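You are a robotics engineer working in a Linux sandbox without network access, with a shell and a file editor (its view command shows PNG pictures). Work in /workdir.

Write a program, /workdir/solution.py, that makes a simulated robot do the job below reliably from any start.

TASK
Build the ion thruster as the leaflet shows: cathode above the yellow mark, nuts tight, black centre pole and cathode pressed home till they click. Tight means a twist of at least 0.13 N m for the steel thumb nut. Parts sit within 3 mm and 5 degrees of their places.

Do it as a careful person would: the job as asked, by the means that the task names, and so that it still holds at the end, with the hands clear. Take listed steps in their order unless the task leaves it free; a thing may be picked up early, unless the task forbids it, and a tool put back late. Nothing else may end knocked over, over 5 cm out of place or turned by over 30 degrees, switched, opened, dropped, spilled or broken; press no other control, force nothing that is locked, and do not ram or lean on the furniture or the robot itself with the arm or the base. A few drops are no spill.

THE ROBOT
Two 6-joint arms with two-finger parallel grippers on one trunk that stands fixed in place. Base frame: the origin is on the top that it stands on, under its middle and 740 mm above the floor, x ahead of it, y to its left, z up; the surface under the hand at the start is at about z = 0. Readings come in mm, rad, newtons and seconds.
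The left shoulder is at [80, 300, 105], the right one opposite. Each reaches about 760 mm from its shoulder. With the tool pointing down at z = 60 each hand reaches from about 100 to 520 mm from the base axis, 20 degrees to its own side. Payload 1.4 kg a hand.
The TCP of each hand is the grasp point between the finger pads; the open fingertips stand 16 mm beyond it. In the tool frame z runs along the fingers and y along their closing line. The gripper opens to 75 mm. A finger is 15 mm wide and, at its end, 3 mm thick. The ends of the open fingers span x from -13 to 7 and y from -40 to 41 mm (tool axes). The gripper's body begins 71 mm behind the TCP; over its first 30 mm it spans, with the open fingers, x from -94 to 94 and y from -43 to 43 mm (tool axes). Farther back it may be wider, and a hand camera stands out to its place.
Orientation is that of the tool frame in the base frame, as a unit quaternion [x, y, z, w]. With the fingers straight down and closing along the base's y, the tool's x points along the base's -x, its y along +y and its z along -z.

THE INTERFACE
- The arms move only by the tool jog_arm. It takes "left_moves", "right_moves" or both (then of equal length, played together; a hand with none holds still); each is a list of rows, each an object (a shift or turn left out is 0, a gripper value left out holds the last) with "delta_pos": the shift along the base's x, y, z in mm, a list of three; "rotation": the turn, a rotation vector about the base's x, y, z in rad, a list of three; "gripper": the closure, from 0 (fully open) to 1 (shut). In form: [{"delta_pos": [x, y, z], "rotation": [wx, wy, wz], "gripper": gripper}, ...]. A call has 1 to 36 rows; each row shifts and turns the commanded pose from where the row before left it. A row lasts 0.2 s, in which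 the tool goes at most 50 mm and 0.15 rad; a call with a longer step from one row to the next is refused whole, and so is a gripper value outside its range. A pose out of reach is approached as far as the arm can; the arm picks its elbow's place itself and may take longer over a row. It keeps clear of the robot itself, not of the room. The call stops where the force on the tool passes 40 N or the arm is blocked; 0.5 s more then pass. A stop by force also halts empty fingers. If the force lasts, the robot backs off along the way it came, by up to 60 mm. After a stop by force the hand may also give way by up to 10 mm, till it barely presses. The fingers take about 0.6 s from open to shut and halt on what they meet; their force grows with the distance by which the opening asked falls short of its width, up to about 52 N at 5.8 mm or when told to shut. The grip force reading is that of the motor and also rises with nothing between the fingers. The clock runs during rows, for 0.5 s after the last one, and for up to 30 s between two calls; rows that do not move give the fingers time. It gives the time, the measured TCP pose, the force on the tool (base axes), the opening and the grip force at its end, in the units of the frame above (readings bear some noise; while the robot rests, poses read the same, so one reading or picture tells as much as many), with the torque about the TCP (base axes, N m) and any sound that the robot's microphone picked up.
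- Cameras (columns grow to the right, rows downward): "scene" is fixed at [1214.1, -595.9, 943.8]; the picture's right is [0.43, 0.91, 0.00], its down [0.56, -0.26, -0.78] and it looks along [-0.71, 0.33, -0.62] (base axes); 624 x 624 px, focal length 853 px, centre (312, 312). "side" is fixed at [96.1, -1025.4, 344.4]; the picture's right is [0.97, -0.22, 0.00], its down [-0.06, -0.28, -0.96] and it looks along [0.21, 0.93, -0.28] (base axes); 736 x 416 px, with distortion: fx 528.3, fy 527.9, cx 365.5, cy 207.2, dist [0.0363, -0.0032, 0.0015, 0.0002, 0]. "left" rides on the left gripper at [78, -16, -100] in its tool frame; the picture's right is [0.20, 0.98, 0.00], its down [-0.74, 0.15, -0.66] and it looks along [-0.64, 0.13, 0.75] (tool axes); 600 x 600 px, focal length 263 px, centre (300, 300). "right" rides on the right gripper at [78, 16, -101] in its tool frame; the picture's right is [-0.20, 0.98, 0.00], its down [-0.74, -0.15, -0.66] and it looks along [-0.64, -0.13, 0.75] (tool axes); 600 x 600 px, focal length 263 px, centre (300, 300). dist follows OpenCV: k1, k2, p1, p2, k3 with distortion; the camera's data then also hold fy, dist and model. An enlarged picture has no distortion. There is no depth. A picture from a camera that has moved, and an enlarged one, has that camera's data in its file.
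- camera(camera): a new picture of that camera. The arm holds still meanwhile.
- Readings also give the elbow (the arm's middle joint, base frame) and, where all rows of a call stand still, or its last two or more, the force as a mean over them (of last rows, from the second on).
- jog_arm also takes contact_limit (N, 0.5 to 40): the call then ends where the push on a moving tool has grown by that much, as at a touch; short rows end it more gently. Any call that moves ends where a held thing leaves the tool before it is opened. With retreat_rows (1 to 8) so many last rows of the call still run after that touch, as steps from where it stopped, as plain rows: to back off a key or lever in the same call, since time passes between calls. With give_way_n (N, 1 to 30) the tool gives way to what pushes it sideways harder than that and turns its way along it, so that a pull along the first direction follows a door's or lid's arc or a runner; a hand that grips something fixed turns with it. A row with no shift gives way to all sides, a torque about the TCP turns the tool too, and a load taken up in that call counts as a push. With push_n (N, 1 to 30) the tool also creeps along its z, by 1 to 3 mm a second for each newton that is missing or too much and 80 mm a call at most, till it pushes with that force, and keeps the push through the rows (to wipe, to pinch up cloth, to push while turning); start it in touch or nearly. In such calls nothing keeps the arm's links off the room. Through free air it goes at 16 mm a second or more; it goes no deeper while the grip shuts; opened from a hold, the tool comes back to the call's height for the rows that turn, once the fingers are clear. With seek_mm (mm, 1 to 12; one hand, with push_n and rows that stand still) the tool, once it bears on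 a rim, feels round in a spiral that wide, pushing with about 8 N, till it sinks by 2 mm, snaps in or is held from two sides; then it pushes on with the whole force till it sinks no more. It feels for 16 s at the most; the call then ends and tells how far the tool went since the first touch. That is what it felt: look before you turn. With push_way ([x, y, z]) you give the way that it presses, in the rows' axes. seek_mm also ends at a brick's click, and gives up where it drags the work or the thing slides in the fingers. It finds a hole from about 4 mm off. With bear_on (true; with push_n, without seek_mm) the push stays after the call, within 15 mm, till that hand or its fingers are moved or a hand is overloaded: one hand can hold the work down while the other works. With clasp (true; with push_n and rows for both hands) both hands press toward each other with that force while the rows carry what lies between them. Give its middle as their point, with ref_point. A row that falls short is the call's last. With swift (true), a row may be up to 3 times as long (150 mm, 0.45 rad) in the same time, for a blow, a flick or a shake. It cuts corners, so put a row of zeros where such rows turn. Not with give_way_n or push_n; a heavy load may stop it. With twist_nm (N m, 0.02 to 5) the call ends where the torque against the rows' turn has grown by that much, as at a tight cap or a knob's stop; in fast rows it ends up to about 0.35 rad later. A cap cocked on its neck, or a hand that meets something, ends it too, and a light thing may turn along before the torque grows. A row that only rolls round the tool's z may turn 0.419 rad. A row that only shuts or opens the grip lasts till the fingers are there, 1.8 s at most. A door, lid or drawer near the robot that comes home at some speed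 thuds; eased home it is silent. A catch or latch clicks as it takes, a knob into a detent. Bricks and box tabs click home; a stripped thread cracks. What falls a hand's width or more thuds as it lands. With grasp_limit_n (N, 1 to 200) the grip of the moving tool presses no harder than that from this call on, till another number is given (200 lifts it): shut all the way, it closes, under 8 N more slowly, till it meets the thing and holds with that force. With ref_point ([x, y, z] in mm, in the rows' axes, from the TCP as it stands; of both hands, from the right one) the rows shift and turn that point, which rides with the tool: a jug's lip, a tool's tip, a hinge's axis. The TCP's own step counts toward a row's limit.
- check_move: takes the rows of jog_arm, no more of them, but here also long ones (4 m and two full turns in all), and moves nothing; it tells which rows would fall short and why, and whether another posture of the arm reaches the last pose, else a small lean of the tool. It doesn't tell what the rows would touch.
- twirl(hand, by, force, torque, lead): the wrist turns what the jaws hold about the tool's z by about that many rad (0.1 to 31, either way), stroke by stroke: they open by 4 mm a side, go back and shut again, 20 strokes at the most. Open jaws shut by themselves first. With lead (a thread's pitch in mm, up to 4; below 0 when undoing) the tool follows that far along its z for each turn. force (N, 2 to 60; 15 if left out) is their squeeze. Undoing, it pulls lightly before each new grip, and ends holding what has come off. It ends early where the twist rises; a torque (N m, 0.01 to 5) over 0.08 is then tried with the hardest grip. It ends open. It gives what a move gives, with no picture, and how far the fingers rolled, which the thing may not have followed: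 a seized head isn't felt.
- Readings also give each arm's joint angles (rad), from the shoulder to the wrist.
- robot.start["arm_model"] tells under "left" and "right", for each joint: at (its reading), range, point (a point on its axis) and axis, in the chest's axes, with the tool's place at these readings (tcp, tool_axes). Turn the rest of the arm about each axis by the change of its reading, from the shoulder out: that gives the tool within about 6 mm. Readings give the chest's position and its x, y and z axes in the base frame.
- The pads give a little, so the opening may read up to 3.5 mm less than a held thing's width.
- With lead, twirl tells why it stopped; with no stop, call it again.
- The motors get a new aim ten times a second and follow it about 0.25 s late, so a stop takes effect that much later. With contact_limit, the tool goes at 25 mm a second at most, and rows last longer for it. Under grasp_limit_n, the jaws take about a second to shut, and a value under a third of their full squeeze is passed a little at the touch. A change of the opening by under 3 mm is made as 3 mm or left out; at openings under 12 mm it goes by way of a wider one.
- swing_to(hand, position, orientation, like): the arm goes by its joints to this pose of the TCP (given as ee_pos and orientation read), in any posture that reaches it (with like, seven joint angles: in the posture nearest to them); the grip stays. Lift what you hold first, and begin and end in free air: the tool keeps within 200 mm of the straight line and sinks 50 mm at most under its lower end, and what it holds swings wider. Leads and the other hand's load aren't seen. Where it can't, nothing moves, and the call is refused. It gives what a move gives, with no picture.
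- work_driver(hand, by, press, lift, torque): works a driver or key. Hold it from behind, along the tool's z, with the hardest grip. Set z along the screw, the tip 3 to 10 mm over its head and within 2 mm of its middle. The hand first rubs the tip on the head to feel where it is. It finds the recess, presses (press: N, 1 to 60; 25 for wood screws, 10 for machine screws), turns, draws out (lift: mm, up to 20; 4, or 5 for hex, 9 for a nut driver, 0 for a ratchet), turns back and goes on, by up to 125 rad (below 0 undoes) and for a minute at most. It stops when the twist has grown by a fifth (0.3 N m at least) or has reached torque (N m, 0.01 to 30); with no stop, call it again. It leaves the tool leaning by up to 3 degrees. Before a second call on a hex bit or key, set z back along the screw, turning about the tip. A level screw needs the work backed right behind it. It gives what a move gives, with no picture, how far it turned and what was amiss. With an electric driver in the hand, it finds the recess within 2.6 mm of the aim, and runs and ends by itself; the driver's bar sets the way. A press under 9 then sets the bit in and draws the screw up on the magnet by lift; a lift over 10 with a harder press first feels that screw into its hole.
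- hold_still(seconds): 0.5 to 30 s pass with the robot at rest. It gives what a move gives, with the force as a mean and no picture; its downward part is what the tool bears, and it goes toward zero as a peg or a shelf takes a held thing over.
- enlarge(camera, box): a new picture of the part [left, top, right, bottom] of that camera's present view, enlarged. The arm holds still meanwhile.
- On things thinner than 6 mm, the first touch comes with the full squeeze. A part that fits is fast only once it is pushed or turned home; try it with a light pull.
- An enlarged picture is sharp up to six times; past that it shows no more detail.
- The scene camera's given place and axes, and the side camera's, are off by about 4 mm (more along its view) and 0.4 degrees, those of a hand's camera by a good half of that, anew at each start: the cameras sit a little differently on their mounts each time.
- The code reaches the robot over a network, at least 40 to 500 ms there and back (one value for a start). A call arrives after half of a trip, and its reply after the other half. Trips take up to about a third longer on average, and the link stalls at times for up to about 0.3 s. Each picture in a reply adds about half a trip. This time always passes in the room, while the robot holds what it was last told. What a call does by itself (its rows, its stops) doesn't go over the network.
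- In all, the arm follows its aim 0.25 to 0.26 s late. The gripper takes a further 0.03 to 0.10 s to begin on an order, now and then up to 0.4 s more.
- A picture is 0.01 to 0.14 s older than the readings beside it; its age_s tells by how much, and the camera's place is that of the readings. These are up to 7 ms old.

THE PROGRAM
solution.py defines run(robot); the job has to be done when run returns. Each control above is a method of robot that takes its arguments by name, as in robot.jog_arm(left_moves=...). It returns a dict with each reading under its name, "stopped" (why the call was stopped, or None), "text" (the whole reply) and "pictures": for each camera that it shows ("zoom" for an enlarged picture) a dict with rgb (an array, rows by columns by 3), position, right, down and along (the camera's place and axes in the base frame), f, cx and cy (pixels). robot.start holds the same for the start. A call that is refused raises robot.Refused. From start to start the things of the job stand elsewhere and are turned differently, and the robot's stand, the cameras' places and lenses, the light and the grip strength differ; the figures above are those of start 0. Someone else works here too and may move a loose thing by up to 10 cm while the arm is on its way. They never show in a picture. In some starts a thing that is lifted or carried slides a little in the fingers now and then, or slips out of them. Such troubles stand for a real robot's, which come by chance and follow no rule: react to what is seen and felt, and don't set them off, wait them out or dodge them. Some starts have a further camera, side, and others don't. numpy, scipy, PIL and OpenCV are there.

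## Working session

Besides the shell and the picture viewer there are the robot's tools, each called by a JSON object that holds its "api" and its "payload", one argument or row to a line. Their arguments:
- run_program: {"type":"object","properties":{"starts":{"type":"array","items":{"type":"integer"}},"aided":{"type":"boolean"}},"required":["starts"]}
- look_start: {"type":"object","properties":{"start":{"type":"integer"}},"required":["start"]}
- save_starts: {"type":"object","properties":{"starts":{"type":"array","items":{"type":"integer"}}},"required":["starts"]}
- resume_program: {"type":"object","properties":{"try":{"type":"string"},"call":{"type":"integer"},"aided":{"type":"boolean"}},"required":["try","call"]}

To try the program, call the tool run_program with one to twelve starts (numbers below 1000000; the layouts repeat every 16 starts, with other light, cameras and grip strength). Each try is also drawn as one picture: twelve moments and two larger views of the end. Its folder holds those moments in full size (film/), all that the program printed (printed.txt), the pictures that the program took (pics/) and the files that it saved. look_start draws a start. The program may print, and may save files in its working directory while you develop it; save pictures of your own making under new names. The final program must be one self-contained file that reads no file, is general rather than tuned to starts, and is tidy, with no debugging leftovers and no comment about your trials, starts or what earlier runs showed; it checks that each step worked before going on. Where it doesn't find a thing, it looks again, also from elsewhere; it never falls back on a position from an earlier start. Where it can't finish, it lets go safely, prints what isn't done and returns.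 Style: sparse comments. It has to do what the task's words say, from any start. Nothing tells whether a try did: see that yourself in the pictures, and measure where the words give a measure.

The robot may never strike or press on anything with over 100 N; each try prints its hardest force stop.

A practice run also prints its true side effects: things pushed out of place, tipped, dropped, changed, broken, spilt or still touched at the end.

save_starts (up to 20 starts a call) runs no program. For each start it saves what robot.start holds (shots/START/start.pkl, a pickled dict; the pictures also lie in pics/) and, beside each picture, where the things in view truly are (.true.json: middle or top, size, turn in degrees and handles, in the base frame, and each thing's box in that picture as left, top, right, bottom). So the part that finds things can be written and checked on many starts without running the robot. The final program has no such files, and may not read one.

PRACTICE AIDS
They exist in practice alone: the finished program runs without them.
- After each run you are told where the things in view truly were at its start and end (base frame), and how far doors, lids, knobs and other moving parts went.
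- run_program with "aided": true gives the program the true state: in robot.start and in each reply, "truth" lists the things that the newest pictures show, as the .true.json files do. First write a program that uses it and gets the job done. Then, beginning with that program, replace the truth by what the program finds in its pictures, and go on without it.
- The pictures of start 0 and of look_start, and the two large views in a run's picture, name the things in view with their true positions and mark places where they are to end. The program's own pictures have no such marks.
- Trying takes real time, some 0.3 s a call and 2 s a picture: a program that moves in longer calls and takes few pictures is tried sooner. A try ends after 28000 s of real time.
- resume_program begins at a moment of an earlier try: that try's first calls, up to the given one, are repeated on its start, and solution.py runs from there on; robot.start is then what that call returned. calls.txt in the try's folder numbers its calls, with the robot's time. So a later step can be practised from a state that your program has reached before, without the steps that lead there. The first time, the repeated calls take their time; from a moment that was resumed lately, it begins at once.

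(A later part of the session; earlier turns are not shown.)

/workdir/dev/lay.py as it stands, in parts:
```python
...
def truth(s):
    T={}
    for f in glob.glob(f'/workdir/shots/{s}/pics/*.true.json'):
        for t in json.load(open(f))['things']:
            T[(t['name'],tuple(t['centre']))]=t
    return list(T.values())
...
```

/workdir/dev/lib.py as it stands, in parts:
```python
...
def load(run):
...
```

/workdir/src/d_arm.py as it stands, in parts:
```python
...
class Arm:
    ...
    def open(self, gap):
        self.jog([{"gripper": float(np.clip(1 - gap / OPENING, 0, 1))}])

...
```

```bash
cd /workdir; cat dev/lib.py dev/lay.py dev/exp1.py dev/surv3.py; ls shots/0 runs/008_start0 runs/008_start0/pics; cat runs/008_start0/calls.txt | head -40
```

```text
import pickle,json,glob,sys,time
for _f in sorted(glob.glob('/workdir/src/*.py')): exec(compile(open(_f).read(),_f,'exec'))
np.set_printoptions(precision=2,suppress=True,linewidth=200)
def overlay(pic,body,blockers=(),k=1,im=None):
    if im is None: im=cv2.resize(pic.rgb,None,fx=k,fy=k,interpolation=cv2.INTER_CUBIC)
    P,D=visible_edges(pic,body,blockers)
    if len(P)<2: return im
    uv,t=pic.tangents(apply(body.pose,P),D@body.pose[:3,:3].T);at,_=edges_across(pic,uv,t,3)
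    for q,o in zip(uv,np.abs(at).min(1)): cv2.circle(im,tuple(np.round((q+.5)*k-.5).astype(int)),1,(0,255,0) if o<1.1 else (255,0,0),-1)
    return im
def sheet(ims,n,name='a',scale=1):
    h=max(i.shape[0] for i in ims);w=max(i.shape[1] for i in ims);out=np.zeros((h*((len(ims)+n-1)//n),w*n,3),np.uint8)
    for i,im in enumerate(ims): out[i//n*h:i//n*h+im.shape[0],i%n*w:i%n*w+im.shape[1]]=im
    if scale!=1: out=cv2.resize(out,None,fx=scale,fy=scale,interpolation=cv2.INTER_AREA)
    cv2.imwrite(f'/workdir/pics/{name}.png',out[...,::-1])
def fit_dims(make,D,views,fixed,cov,sig=(3,2,1.5,1.2,1,.8,.7,.6,.6),blockers=lambda k:()):
    names=list(D);d=np.array([D[k] for k in names],float);d0=d.copy();nd=len(d);poses=[v[1] for v in views];mk=lambda d:make(**dict(zip(names,d)))
    for s in sig:
        sh=mk(d);shs=[mk(d+1e-4*u) for u in np.eye(nd)];H=np.eye(nd)*2;g=2*(d0-d);sc=[]
        for k,(pic,p0) in enumerate(views):
            f=settle(pic,Body(sh,poses[k]),poses[k],cov,blockers(k),2*s);T=poses[k]=f.pose;sc.append(f.score);eye=apply(inv(T),pic.eye)
            P,Dn=sh.outline(eye);W=apply(T,P);ok=pic.sees(W,blockers(k))&~Body(sh,T).hides(W,pic.eye,-.15)
            uv,t=pic.tangents(W[ok],Dn[ok]@T[:3,:3].T);at,st=edges_across(pic,uv,t,np.ceil(3*s));A=image_rates(pic,T,P[ok],np.c_[t[:,1],-t[:,0]])
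            Ps=[q.outline(eye)[0] for q in shs];B=np.array([(((Q-P)[ok]/1e-4)*A[:,:3]).sum(1) if len(Q)==len(P) and np.abs(Q-P).max()<.01 else 0*A[:,0] for Q in Ps]).T
            w=np.sqrt(st/(st.max(1,keepdims=True)+6))*np.exp(-.5*(at/s)**2);w/=w.sum(1,keepdims=True)+.1;W1=w.sum(1);r=(w*at).sum(1)/(W1+1e-9);q=np.sqrt(W1)
            A=np.vstack([A*q[:,None],np.diag([.01,.01,.01,1,1,1])]);B=np.vstack([B*q[:,None],np.zeros((6,nd))]);r=np.r_[r*q,np.zeros(6)]
            Q=np.linalg.qr(A)[0];B=B-Q@(Q.T@B);H+=B.T@B;g+=B.T@r
        for nme in fixed: i=names.index(nme);H[i,i]+=1e8;g[i]+=1e8*(d0[i]-d[i])
        d=d+np.linalg.solve(H,g)
    print({k:float(round(v,2)) for k,v in zip(names,d)},np.array(sc))
    return mk(d),poses

def load(run):
    out=[];f=open(f'/workdir/runs/{run}/log.pkl','rb')
    while True:
        try: out.append(pickle.load(f))
        except Exception: break
    files=sorted((p for p in glob.glob(f'/workdir/runs/{run}/pics/*.png')),key=lambda p:int(p.split('/')[-1].split('_')[0]))
    rest=[p for p in files if not p.split('/')[-1].startswith('000_')]
    shots=[(k,v) for e in out[1:] for k,v in e[3]['pictures'].items()]
    for k,v in out[0][3]['pictures'].items(): v['file']=f'/workdir/runs/{run}/pics/000_{k}.png'
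    if len(rest)!=len(shots): print('picture count differs',len(rest),len(shots))
    for (k,v),p in zip(shots[::-1],rest[::-1]): v['file']=p
    return out
def with_rgb(entry):
    reply=dict(entry[3]);reply['pictures']={k:dict(v,rgb=np.ascontiguousarray(cv2.imread(v['file'])[...,::-1])) for k,v in reply['pictures'].items()};return reply
def rgb(entry): return list(with_rgb(entry)['pictures'].values())[0]['rgb']
import json,glob,pickle,numpy as np,cv2
def truth(s):
    T={}
    for f in glob.glob(f'/workdir/shots/{s}/pics/*.true.json'):
        for t in json.load(open(f))['things']:
            T[(t['name'],tuple(t['centre']))]=t
    return list(T.values())
def proj(c,P):
    d=P-c['position'];z=d@c['along'];x=d@c['right']/z;y=d@c['down']/z
    if 'dist' in c:
        k1,k2,p1,p2,k3=c['dist'];r=x*x+y*y;g=1+k1*r+k2*r*r+k3*r**3
        x,y=x*g+2*p1*x*y+p2*(r+2*x*x),y*g+p1*(r+2*y*y)+2*p2*x*y
    return np.stack([c['f']*x+c['cx'],c.get('fy',c['f'])*y+c['cy']],-1),z
if __name__=='__main__':
    out=np.zeros((4*400,4*600,3),np.uint8)
    for s in range(16):
        st=pickle.load(open(f'/workdir/shots/{s}/start.pkl','rb'));c=st['pictures']['scene']
        X,Y=np.meshgrid(750-2*np.arange(400),450-2*np.arange(600),indexing='ij')
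        uv,z=proj(c,np.stack([X,Y,0*X+8],-1).astype(float))
        im=cv2.remap(c['rgb'],uv[...,0].astype('f')-.5,uv[...,1].astype('f')-.5,1)
        for y in (300,-300):
            cv2.circle(im,((450-y)//2,(750-60)//2),230,(255,0,0),1)
        for t in truth(s):
            cv2.circle(im,(int((450-t['centre'][1])/2),int((750-t['centre'][0])/2)),3,(255,0,255),-1)
        cv2.putText(im,str(s),(5,25),0,1,(255,255,0),2)
        out[s//4*400:s//4*400+400,s%4*600:s%4*600+600]=im
    cv2.imwrite('/workdir/pics/lay.png',cv2.resize(out[...,::-1],None,fx=.8,fy=.8,interpolation=cv2.INTER_AREA))
def run(robot):
    robot = Recorder(robot); b = Belief()
    for side in ('right', 'left'):
        arm = Arm(robot, side, b)
        def view(a, r, z=165, lean=0):
            return arm.joints(arm.base @ yaw(-arm.outward * a * DEG) @ shift(r, 0, z) @ turn(0, -lean * DEG, 0) @ DOWN)
        def go(q):
            up = arm.q - [0, .1, 0, 0, 0, 0]
            n = 2 + int(np.abs(q - up).max() / .1)
            ok = arm.jog(arm.rows(np.linspace(up, q - [0, .1, 0, 0, 0, 0], n).tolist() + [q]))
            print(side, robot.n, ok, margin(q), offset(inv(arm.base @ forward(q)) @ arm.read), arm.reply['stopped'])
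        go(view(-55, 220))
        for gap in (75.1, 45):
            arm.open(gap)
            arm.zoom(apply(arm.tool, finger_outline(gap, arm.mount[:3, 3]).outline(None)[0]), 4)
        arm.open(75.1)
        for a, r in ((-55, 220), (-20, 200), (0, 300), (30, 280), (25, 150), (60, 220)):
            go(view(a, r)); arm.picture()
        go(view(-55, 220))
from surv2 import *
import io,contextlib
rec=[]
for run in sys.argv[1:]:
    with contextlib.redirect_stdout(io.StringIO()): w,arms,pics=prepare(run)
    tr=[(NAME[t['name']],np.array(t['centre'])) for t in lay.truth(int(run)) if t['name'] in NAME];print(run,w.easels[0].pose[:2,3],end=' ');t0=time.time();got=set()
    for p in pics:
        if not np.abs(w.belief.x[p.arm.errors]).max()>1e-3: continue
        w.all=[];parts=w.detect(p.arm.posed(p))
        for q in w.all:
            m=[i for i,(k,c) in enumerate(tr) if k is q.kind and norm((q.middle-c)[:2])<15]
            if q.kind is HOLDER and not any(k is HOLDER for k,c in tr) and q.score>.7 and q.ok: m=[-1]
            rec.append((run,p.n,q.kind.name,bool(m),q.score,q.ok,q.range,q in parts,q.middle))
            if q in parts and m: got.add(m[0])
    print('missed',[tr[i][0].name for i in range(len(tr)) if i not in got],round(time.time()-t0,1))
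for k in KINDS:
    R=[r for r in rec if r[2]==k.name];T=[r for r in R if r[3]];F=[r for r in R if not r[3]]
    print(k.name,'true',len(T),'score pct',np.percentile([r[4] for r in T],[5,25,50]),'colour-rejected',[(r[0],r[1],round(r[6])) for r in T if not r[5] and r[4]>.6][:8])
    print('     false accepted',[(r[0],r[1],float(round(r[4],2)),round(r[6]),r[8][:2].round().tolist()) for r in F if r[7]][:10],' top false ok',np.sort([r[4] for r in F if r[5]])[-4:])
runs/008_start0:
calls.txt
film
film.png
log.pkl
pics
printed.txt
solution.py

runs/008_start0/pics:
000_left.json
000_left.png
000_right.json
000_right.png
000_scene.json
000_scene.png
000_side.json
000_side.png
003_zoom.json
003_zoom.png
006_zoom.json
006_zoom.png
009_right.json
009_right.png
012_right.json
012_right.png
014_right.json
014_right.png
016_right.json
016_right.png
019_right.json
019_right.png
021_right.json
021_right.png
026_zoom.json
026_zoom.png
028_zoom.json
028_zoom.png
032_left.json
032_left.png
035_left.json
035_left.png
037_left.json
037_left.png
039_left.json
039_left.png
042_left.json
042_left.png
044_left.json
044_left.png

shots/0:
pics
start.pkl
1 3.1 s jog_arm
2 3.9 s jog_arm
3 4.0 s enlarge
4 5.0 s jog_arm
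5 5.2 s enlarge
6 6.2 s jog_arm
7 7.6 s jog_arm
8 7.7 s camera
9 10.4 s jog_arm
10 10.5 s camera
11 12.6 s jog_arm
12 12.7 s camera
13 15.1 s jog_arm
14 15.2 s camera
15 17.3 s jog_arm
16 17.4 s camera
17 19.6 s jog_arm
18 19.7 s camera
19 25.0 s jog_arm
20 28.1 s jog_arm
21 28.9 s jog_arm
22 29.0 s enlarge
23 30.0 s jog_arm
24 30.1 s enlarge
25 31.2 s jog_arm
26 32.6 s jog_arm
27 32.7 s camera
28 35.2 s jog_arm
29 35.3 s camera
30 37.4 s jog_arm
31 37.5 s camera
32 39.9 s jog_arm
33 40.0 s camera
34 42.0 s jog_arm
35 42.1 s camera
36 44.6 s jog_arm
37 44.7 s camera
38 50.0 s jog_arm
```

View /workdir/start0/pics/000_scene.png

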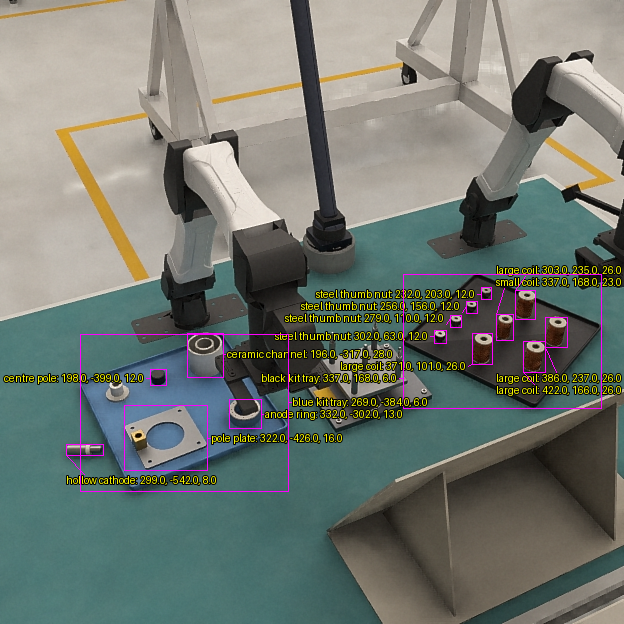

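```bash
cd /workdir; python - <<'E'
import sys;sys.path.insert(0,'dev')
import lay,numpy as np,pickle
for s in range(16):
    st=pickle.load(open(f'/workdir/shots/{s}/start.pkl','rb'))
    T=lay.truth(s)
    d={}
    for t in T: d.setdefault(t['name'],[]).append(t)
    print(s,[np.add(st['arm_model'][k]['point'][0],st['chest position']).round()[:2].tolist() for k in('left','right')],list(st['pictures']),' | '.join(k.split()[-1][:4]+k[0]+' '+' '.join('%d,%d'%tuple(t['centre'][:2]) for t in v) for k,v in sorted(d.items())))
print(T[:3])
E
ls pics
```

```text
0 [[60.0, 300.0], [60.0, -300.0]] ['scene', 'right', 'left', 'side'] ringa 332,-302 | trayb 337,168 | trayb 269,-384 | polec 198,-399 | chanc 196,-317 | cathh 299,-542 | coill 303,235 371,101 386,237 422,166 | platp 322,-426 | coils 337,168 | nuts 232,203 256,156 279,110 302,63
1 [[60.0, 300.0], [60.0, -300.0]] ['scene', 'right', 'left', 'side'] ringa 542,-281 | trayb 508,-379 | holdc 470,-478 | polec 445,-415 | chanc 418,-337 | cathh 622,-289 | coill 171,120 298,40 241,165 309,122 | platp 571,-402 | coils 235,80 | nuts 127,56 171,28 215,0 259,-28
2 [[60.0, 300.0], [60.0, -300.0]] ['scene', 'right', 'left', 'side'] ringa 501,-461 | trayb 443,-548 | holdc 383,-633 | polec 373,-567 | chanc 366,-485 | cathh 366,-653 | coill 215,0 275,-137 297,-2 330,-75 | platp 498,-586 | coils 245,-69 | nuts 142,-29 163,-76 184,-124 205,-171
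3 [[60.0, 300.0], [60.0, -300.0]] ['scene', 'right', 'left', 'side'] ringa 375,-233 | trayb 406,188 | trayb 298,-302 | polec 226,-303 | chanc 240,-222 | cathh 272,-137 | coill 409,263 403,113 483,225 479,145 | platp 343,-352 | coils 406,188 | nuts 331,270 329,218 327,166 325,114
4 [[60.0, 300.0], [60.0, -300.0]] ['scene', 'right', 'left', 'side'] ringa 457,-384 | trayb 360,-421 | holdc 260,-457 | polec 292,-397 | chanc 333,-326 | cathh 426,-337 | coill 427,152 401,4 495,104 481,25 | platp 383,-484 | coils 414,78 | nuts 351,168 342,117 333,66 323,15
5 [[60.0, 300.0], [60.0, -300.0]] ['scene', 'right', 'left', 'side'] ringa 383,-228 | trayb 312,240 | trayb 303,-294 | polec 231,-293 | chanc 248,-212 | cathh 187,-77 | coill 312,315 313,165 387,280 388,200 | platp 346,-347 | coils 312,240 | nuts 234,317 234,265 235,213 235,161
6 [[60.0, 300.0], [60.0, -300.0]] ['scene', 'right', 'left', 'side'] ringa 400,-348 | trayb 346,-436 | polec 277,-458 | chanc 267,-377 | cathh 143,-378 | coill 371,133 354,-16 442,90 432,10 | leafl 642,-216 | platp 403,-472 | coils 363,59 | nuts 294,145 288,93 282,42 276,-10
7 [[60.0, 300.0], [60.0, -300.0]] ['scene', 'right', 'left', 'side'] ringa 498,-224 | trayb 431,211 | trayb 447,-314 | polec 378,-338 | chanc 366,-257 | cathh 236,-218 | coill 437,286 425,136 509,245 502,165 | platp 505,-348 | coils 431,211 | nuts 359,295 355,243 351,192 347,140
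8 [[60.0, 300.0], [60.0, -300.0]] ['scene', 'right', 'left', 'side'] ringa 375,-220 | trayb 290,224 | trayb 348,-320 | polec 288,-361 | chanc 256,-286 | cathh 177,-94 | coill 276,298 303,150 356,277 371,198 | platp 413,-339 | coils 290,224 | nuts 199,287 208,235 218,184 227,133
9 [[60.0, 300.0], [60.0, -300.0]] ['scene', 'right', 'left', 'side'] ringa 383,-224 | trayb 319,196 | trayb 315,-302 | polec 243,-312 | chanc 247,-230 | cathh 364,-158 | coill 316,271 322,121 392,239 396,159 | platp 365,-347 | coils 319,196 | nuts 238,270 240,218 242,166 245,114
10 [[60.0, 300.0], [60.0, -300.0]] ['scene', 'right', 'left', 'side'] ringa 406,-384 | trayb 335,141 | trayb 313,-429 | polec 242,-410 | chanc 278,-336 | cathh 225,-180 | coill 357,213 314,69 418,158 395,81 | platp 341,-490 | coils 335,141 | nuts 283,238 268,188 253,138 238,89
11 [[60.0, 300.0], [60.0, -300.0]] ['scene', 'right', 'left', 'side'] ringa 352,-457 | trayb 261,-505 | holdc 165,-552 | polec 190,-489 | chanc 223,-414 | cathh 369,-501 | coill 341,102 269,-30 390,36 352,-35 | platp 291,-566 | coils 305,36 | nuts 273,142 249,96 224,50 199,4
12 [[60.0, 300.0], [60.0, -300.0]] ['scene', 'right', 'left', 'side'] ringa 345,-473 | trayb 251,-517 | polec 181,-497 | chanc 218,-423 | cathh 211,-552 | coill 251,84 307,-56 334,79 363,5 | leafl 653,-266 | platp 279,-578 | coils 279,14 | nuts 178,58 197,9 216,-39 235,-87
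13 [[60.0, 300.0], [60.0, -300.0]] ['scene', 'right', 'left', 'side'] ringa 431,-301 | trayb 416,160 | trayb 364,-379 | polec 292,-390 | chanc 295,-308 | cathh 246,-179 | coill 412,234 421,85 489,204 494,124 | platp 414,-424 | coils 416,160 | nuts 334,233 337,181 340,129 344,77
14 [[60.0, 300.0], [60.0, -300.0]] ['scene', 'right', 'left', 'side'] ringa 460,-120 | trayb 332,284 | holdc 329,-283 | polec 325,-215 | chanc 325,-133 | cathh 203,-258 | coill 330,359 335,209 406,327 408,247 | platp 449,-243 | coils 332,284 | nuts 252,360 253,308 255,256 257,204
15 [[60.0, 300.0], [60.0, -300.0]] ['scene', 'right', 'left', 'side'] ringa 366,-317 | trayb 376,96 | trayb 276,-368 | polec 205,-354 | chanc 235,-278 | cathh 167,-394 | coill 402,166 349,25 460,107 432,32 | platp 309,-427 | coils 376,96 | nuts 331,196 312,147 294,99 275,50
[{'name': 'small coil', 'centre': [376.0, 96.0, 23.0], 'size': [23.0, 23.0, 38.0], 'yaw': -111.0, 'tilt': 0, 'foot_top_z': [4.0, 42.0], 'box': [0, 98, 49, 148]}, {'name': 'ceramic channel', 'centre': [235.0, -278.0, 28.0], 'size': [56.0, 56.0, 48.0], 'yaw': -109.0, 'tilt': 0, 'foot_top_z': [4.0, 52.0]}, {'name': 'anode ring', 'centre': [366.0, -317.0, 13.0], 'size': [49.0, 49.0, 18.0], 'yaw': -109.0, 'tilt': 0, 'foot_top_z': [4.0, 22.0]}]
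a.png
b.png
lay.png
leaf.png
scenes0.png
scenes1.png
scenes2.png
scenes3.png
```

View /workdir/pics/lay.png

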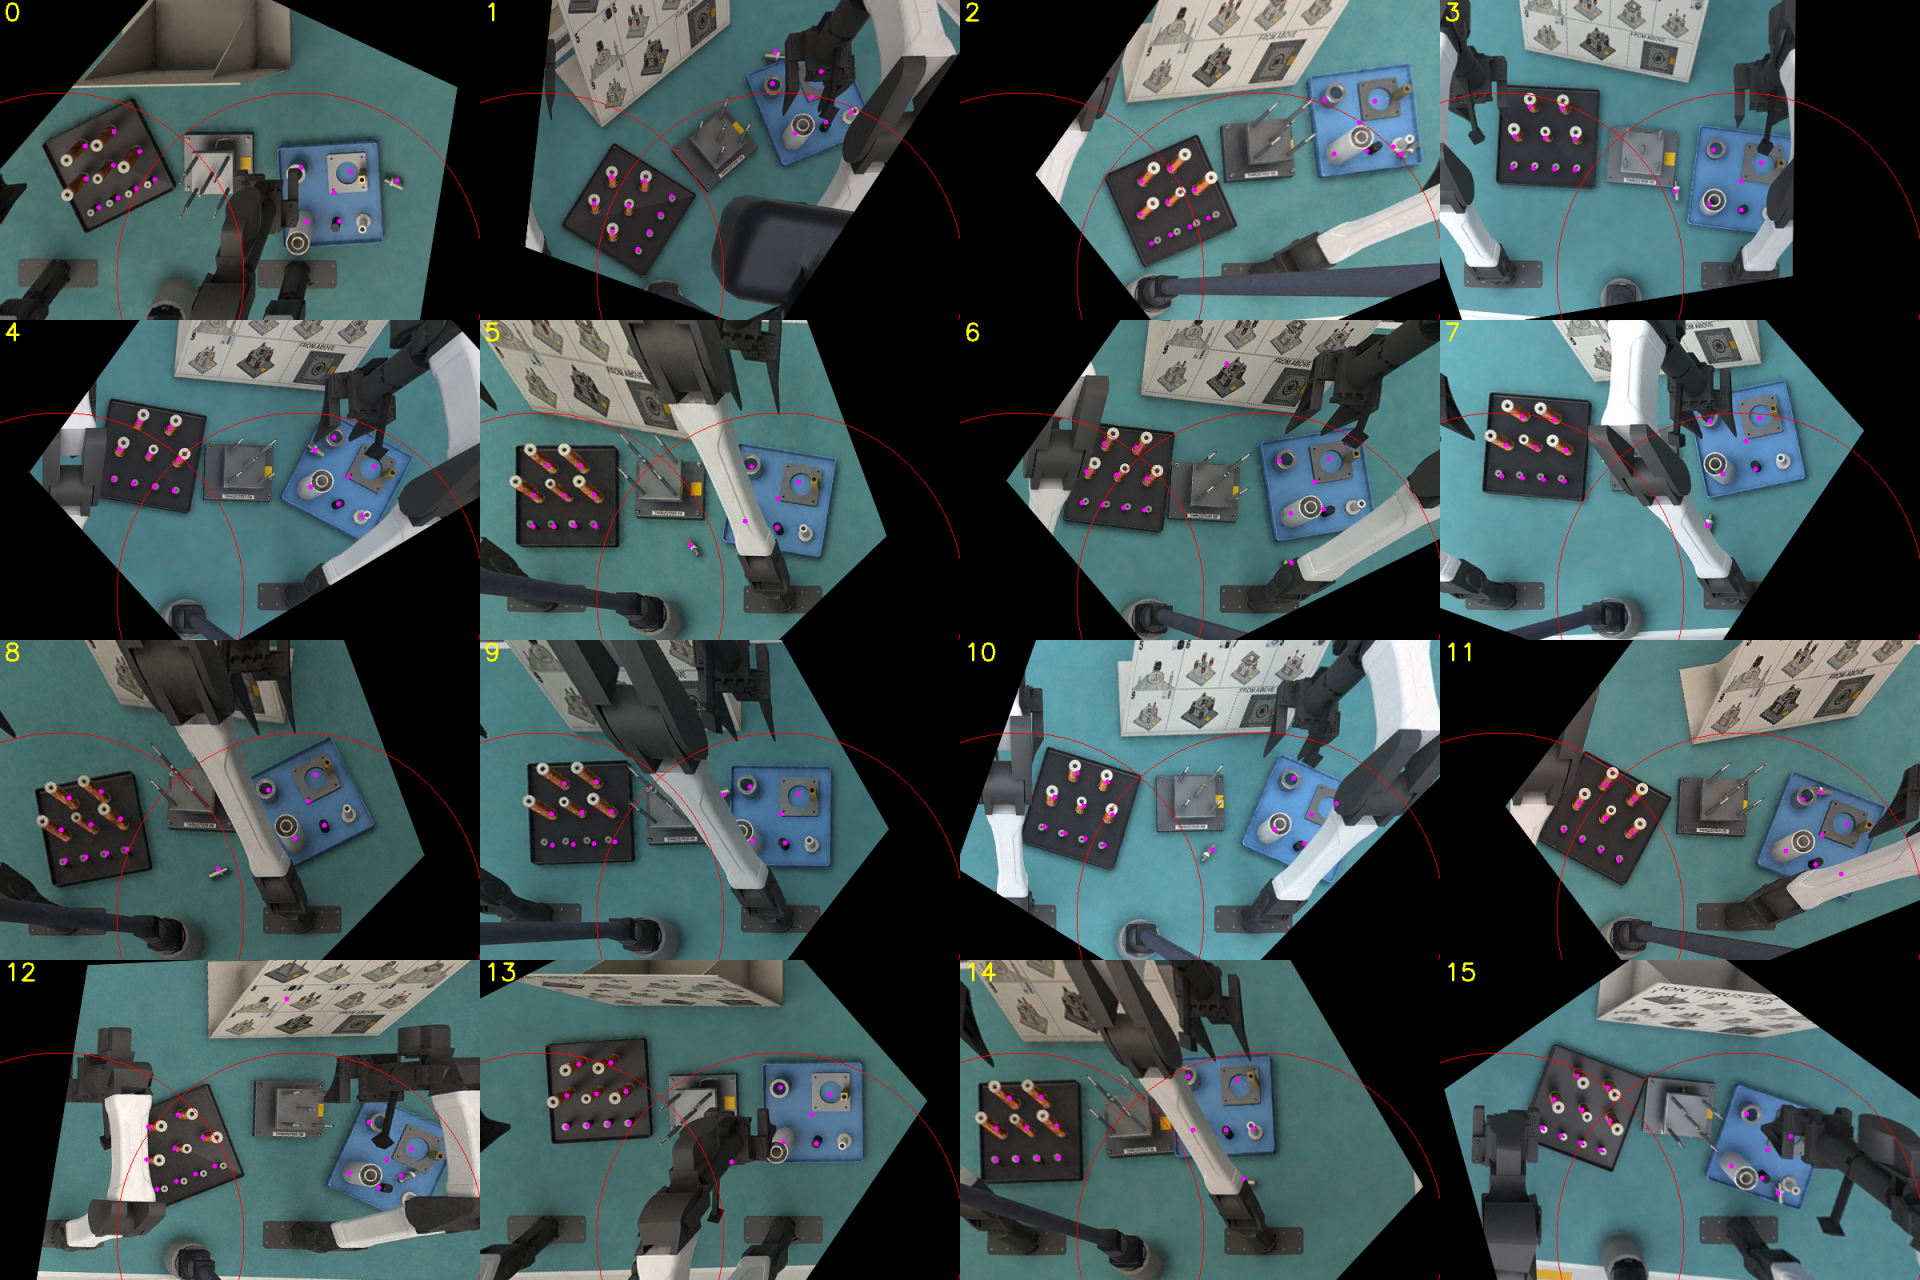

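```bash
cd /workdir; python - <<'E'
import pickle,numpy as np
for s in range(16):
    st=pickle.load(open(f'/workdir/shots/{s}/start.pkl','rb'))
    print(s,[(k,round(v['f'],1),v['rgb'].shape[0],v['cx'],'dist' in v) for k,v in st['pictures'].items() if k in('left','right')],end='; ')
print(list(st), st['arm_model']['right']['range'])
import sys;sys.path.insert(0,'dev')
from lib import *
L=load('009_start7')
for e in L[1:]:
    if e[1]=='jog_arm': print(e[0],repr(e[3]['text'][:200]),e[3]['stopped'])
print(L[1][3]['text'])
E
cat dev/surv2.py dev/surv.py
```

```text
0 [('right', 263.1, 600, 300.0, False), ('left', 263.1, 600, 300.0, False)]; 1 [('right', 263.1, 600, 300.0, False), ('left', 263.1, 600, 300.0, False)]; 2 [('right', 263.1, 600, 300.0, False), ('left', 263.1, 600, 300.0, False)]; 3 [('right', 263.1, 600, 300.0, False), ('left', 263.1, 600, 300.0, False)]; 4 [('right', 263.1, 600, 300.0, False), ('left', 263.1, 600, 300.0, False)]; 5 [('right', 263.1, 600, 300.0, False), ('left', 263.1, 600, 300.0, False)]; 6 [('right', 263.1, 600, 300.0, False), ('left', 263.1, 600, 300.0, False)]; 7 [('right', 263.1, 600, 300.0, False), ('left', 263.1, 600, 300.0, False)]; 8 [('right', 263.1, 600, 300.0, False), ('left', 263.1, 600, 300.0, False)]; 9 [('right', 263.1, 600, 300.0, False), ('left', 263.1, 600, 300.0, False)]; 10 [('right', 263.1, 600, 300.0, False), ('left', 263.1, 600, 300.0, False)]; 11 [('right', 263.1, 600, 300.0, False), ('left', 263.1, 600, 300.0, False)]; 12 [('right', 263.1, 600, 300.0, False), ('left', 263.1, 600, 300.0, False)]; 13 [('right', 263.1, 600, 300.0, False), ('left', 263.1, 600, 300.0, False)]; 14 [('right', 263.1, 600, 300.0, False), ('left', 263.1, 600, 300.0, False)]; 15 [('right', 263.1, 600, 300.0, False), ('left', 263.1, 600, 300.0, False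)]; ['stopped', 'text', 'time_s', 'left_ee_pos', 'left_orientation', 'left_force', 'left_ft_torque', 'left_finger_gap', 'left_grasp_force', 'left_joint angles', 'left_elbow', 'right_ee_pos', 'right_orientation', 'right_force', 'right_ft_torque', 'right_finger_gap', 'right_grasp_force', 'right_joint angles', 'right_elbow', 'chest position', 'chest axes', 'pictures', 'arm_model'] [[-2.58309, 3.01942], [-1.53589, 2.05949], [0.0, 0.0], [0.03491, 3.05433], [-1.53589, 1.53589], [0.03491, 3.10669], [-2.05949, 2.05949]]
from surv import *
NAME={'small coil':SMALL_COIL,'large coil':LARGE_COIL,'ceramic channel':CHANNEL,'anode ring':RING,'pole plate':PLATE,'steel thumb nut':NUT,'centre pole':POLE,'hollow cathode':CATHODE,'cathode holder':HOLDER}
def prepare(run):
    w,arms,pics=pics_of('008_start'+run)
    for side in arms:
        ps=[p for p in pics if p.arm.side==side];ps=[ps[i] for i in (3,4,2,5,1)];known=False;o=[]
        for p in ps:
            if known: 
                pre=p.arm.posed(p).pose;O=w.origin();f=w.measure(p,w.thruster(),w.origin,0,[],.5);o.append(f'{f.score:.2f}/{f.count}')
            else: known=w.find_thruster(p.arm.posed(p));o.append(str(known))
        print(run,side,o,w.belief.x[arms[side].errors][:6]/DEG,w.belief.x[-3:]*[1,1,57.3])
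    for p in pics: w.map.add(p.arm.posed(p))
    t=time.time()
    found=[w.map.rectangle(c,250,250,w.origin()[:3,3],600) for c in ('blue','black')]+[w.map.rectangle('white',420,193,w.origin()[:3,3],430)]
    print('   ',[(float(round(s,2)),T[:2,3],round(heading(T[:,0])/DEG)) for s,T in found],[(t['centre'][:2],t['yaw']%90) for t in lay.truth(int(run)) if 'tray' in t['name'] or 'leaf' in t['name']],round(time.time()-t,1))
    w.trays=[Body(TRAY,T) for s,T in found[:2]]
    T=found[2][1];w.easels=[Body(EASEL,T@yaw(np.pi*(apply(inv(T),w.origin()[:3,3])[1]>0)))]
    return w,arms,pics
if __name__=='__main__':
  ims=[]
  for run in sys.argv[1:]:
    w,arms,pics=prepare(run);v=w.map.votes;tot=sum(v.values())+.05
    im=sum((v[k]/tot)[...,None]*np.array(c) for k,c in dict(green=(0,160,0),blue=(0,0,255),black=(150,0,0),white=(255,255,255)).items()).astype(np.uint8);ims.append(np.ascontiguousarray(im.transpose(1,0,2)[::-1,::-1]))
  sheet(ims,4)
from lib import *
import lay
class Fake:
    def __init__(s,L): s.L=L;s.start=with_rgb(L[0]);s.next=None
    def camera(s,**k): return with_rgb(s.next)
    enlarge=camera
def pics_of(run):
    L=load(run);r=Fake(L);w=World();arms={s:Arm(r,s,w.belief) for s in ('right','left')};out=[];fing={}
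    for e in L[1:]:
        if e[1]=='jog_arm': a=arms['left' if 'left_moves' in e[2] else 'right'];a.take(e[3])
        else:
            r.next=e;p=a.picture(e[2].get('box'));p.n=e[0]
            if e[1]=='enlarge': fing.setdefault(a.side,[]).append(p)
            else: out.append(p)
    for side,ps in fing.items():
        a=arms[side];infos=[inv(spread(3,.2))];pulls=[]
        for pic in ps:
            pic.pose,pic.hand=a.given_mount,[];f=fit(pic,Body(finger_outline(pic.gap,a.given_mount[:3,3]),np.eye(4)),spread(2,.2));infos.append(f.info);pulls.append(f.info@offset(f.pose))
            if V: print(side,round(f.score,2),offset(f.pose)*[1,1,1,57,57,57])
        a.mount=inv(nudge(np.linalg.solve(sum(infos),sum(pulls))))@a.given_mount
    return w,arms,out
V=False
if __name__=='__main__':
  V=True
  for run in sys.argv[1:]:
    w,arms,pics=pics_of('008_start'+run);t=time.time()
    for side in arms:
        ps=[p for p in pics if p.arm.side==side];ps=[ps[i] for i in (3,4,2,5,1)];known=False
        for p in ps:
            if known: 
                f=w.measure(p,w.thruster(),w.origin,0,[],.5);print('  ',p.n,round(f.score,2),f.count,offset(inv(w.origin())@f.pose)*[1,1,1,57,57,57])
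            else: known=w.find_thruster(p.arm.posed(p));print(p.n,known,w.belief.x[-3:]*[1,1,57.3])
        print(side,w.belief.x[arms[side].errors][:10]/DEG,w.belief.x[arms[side].errors][10:13])
    print(time.time()-t)Traceback (most recent call last):
  File "<stdin>", line 8, in <module>
  File "/workdir/dev/lib.py", line 34, in load
    out=[];f=open(f'/workdir/runs/{run}/log.pkl','rb')
             ~~~~^^^^^^^^^^^^^^^^^^^^^^^^^^^^^^^^^^^^^
FileNotFoundError: [Errno 2] No such file or directory: '/workdir/runs/009_start7/log.pkl'
```

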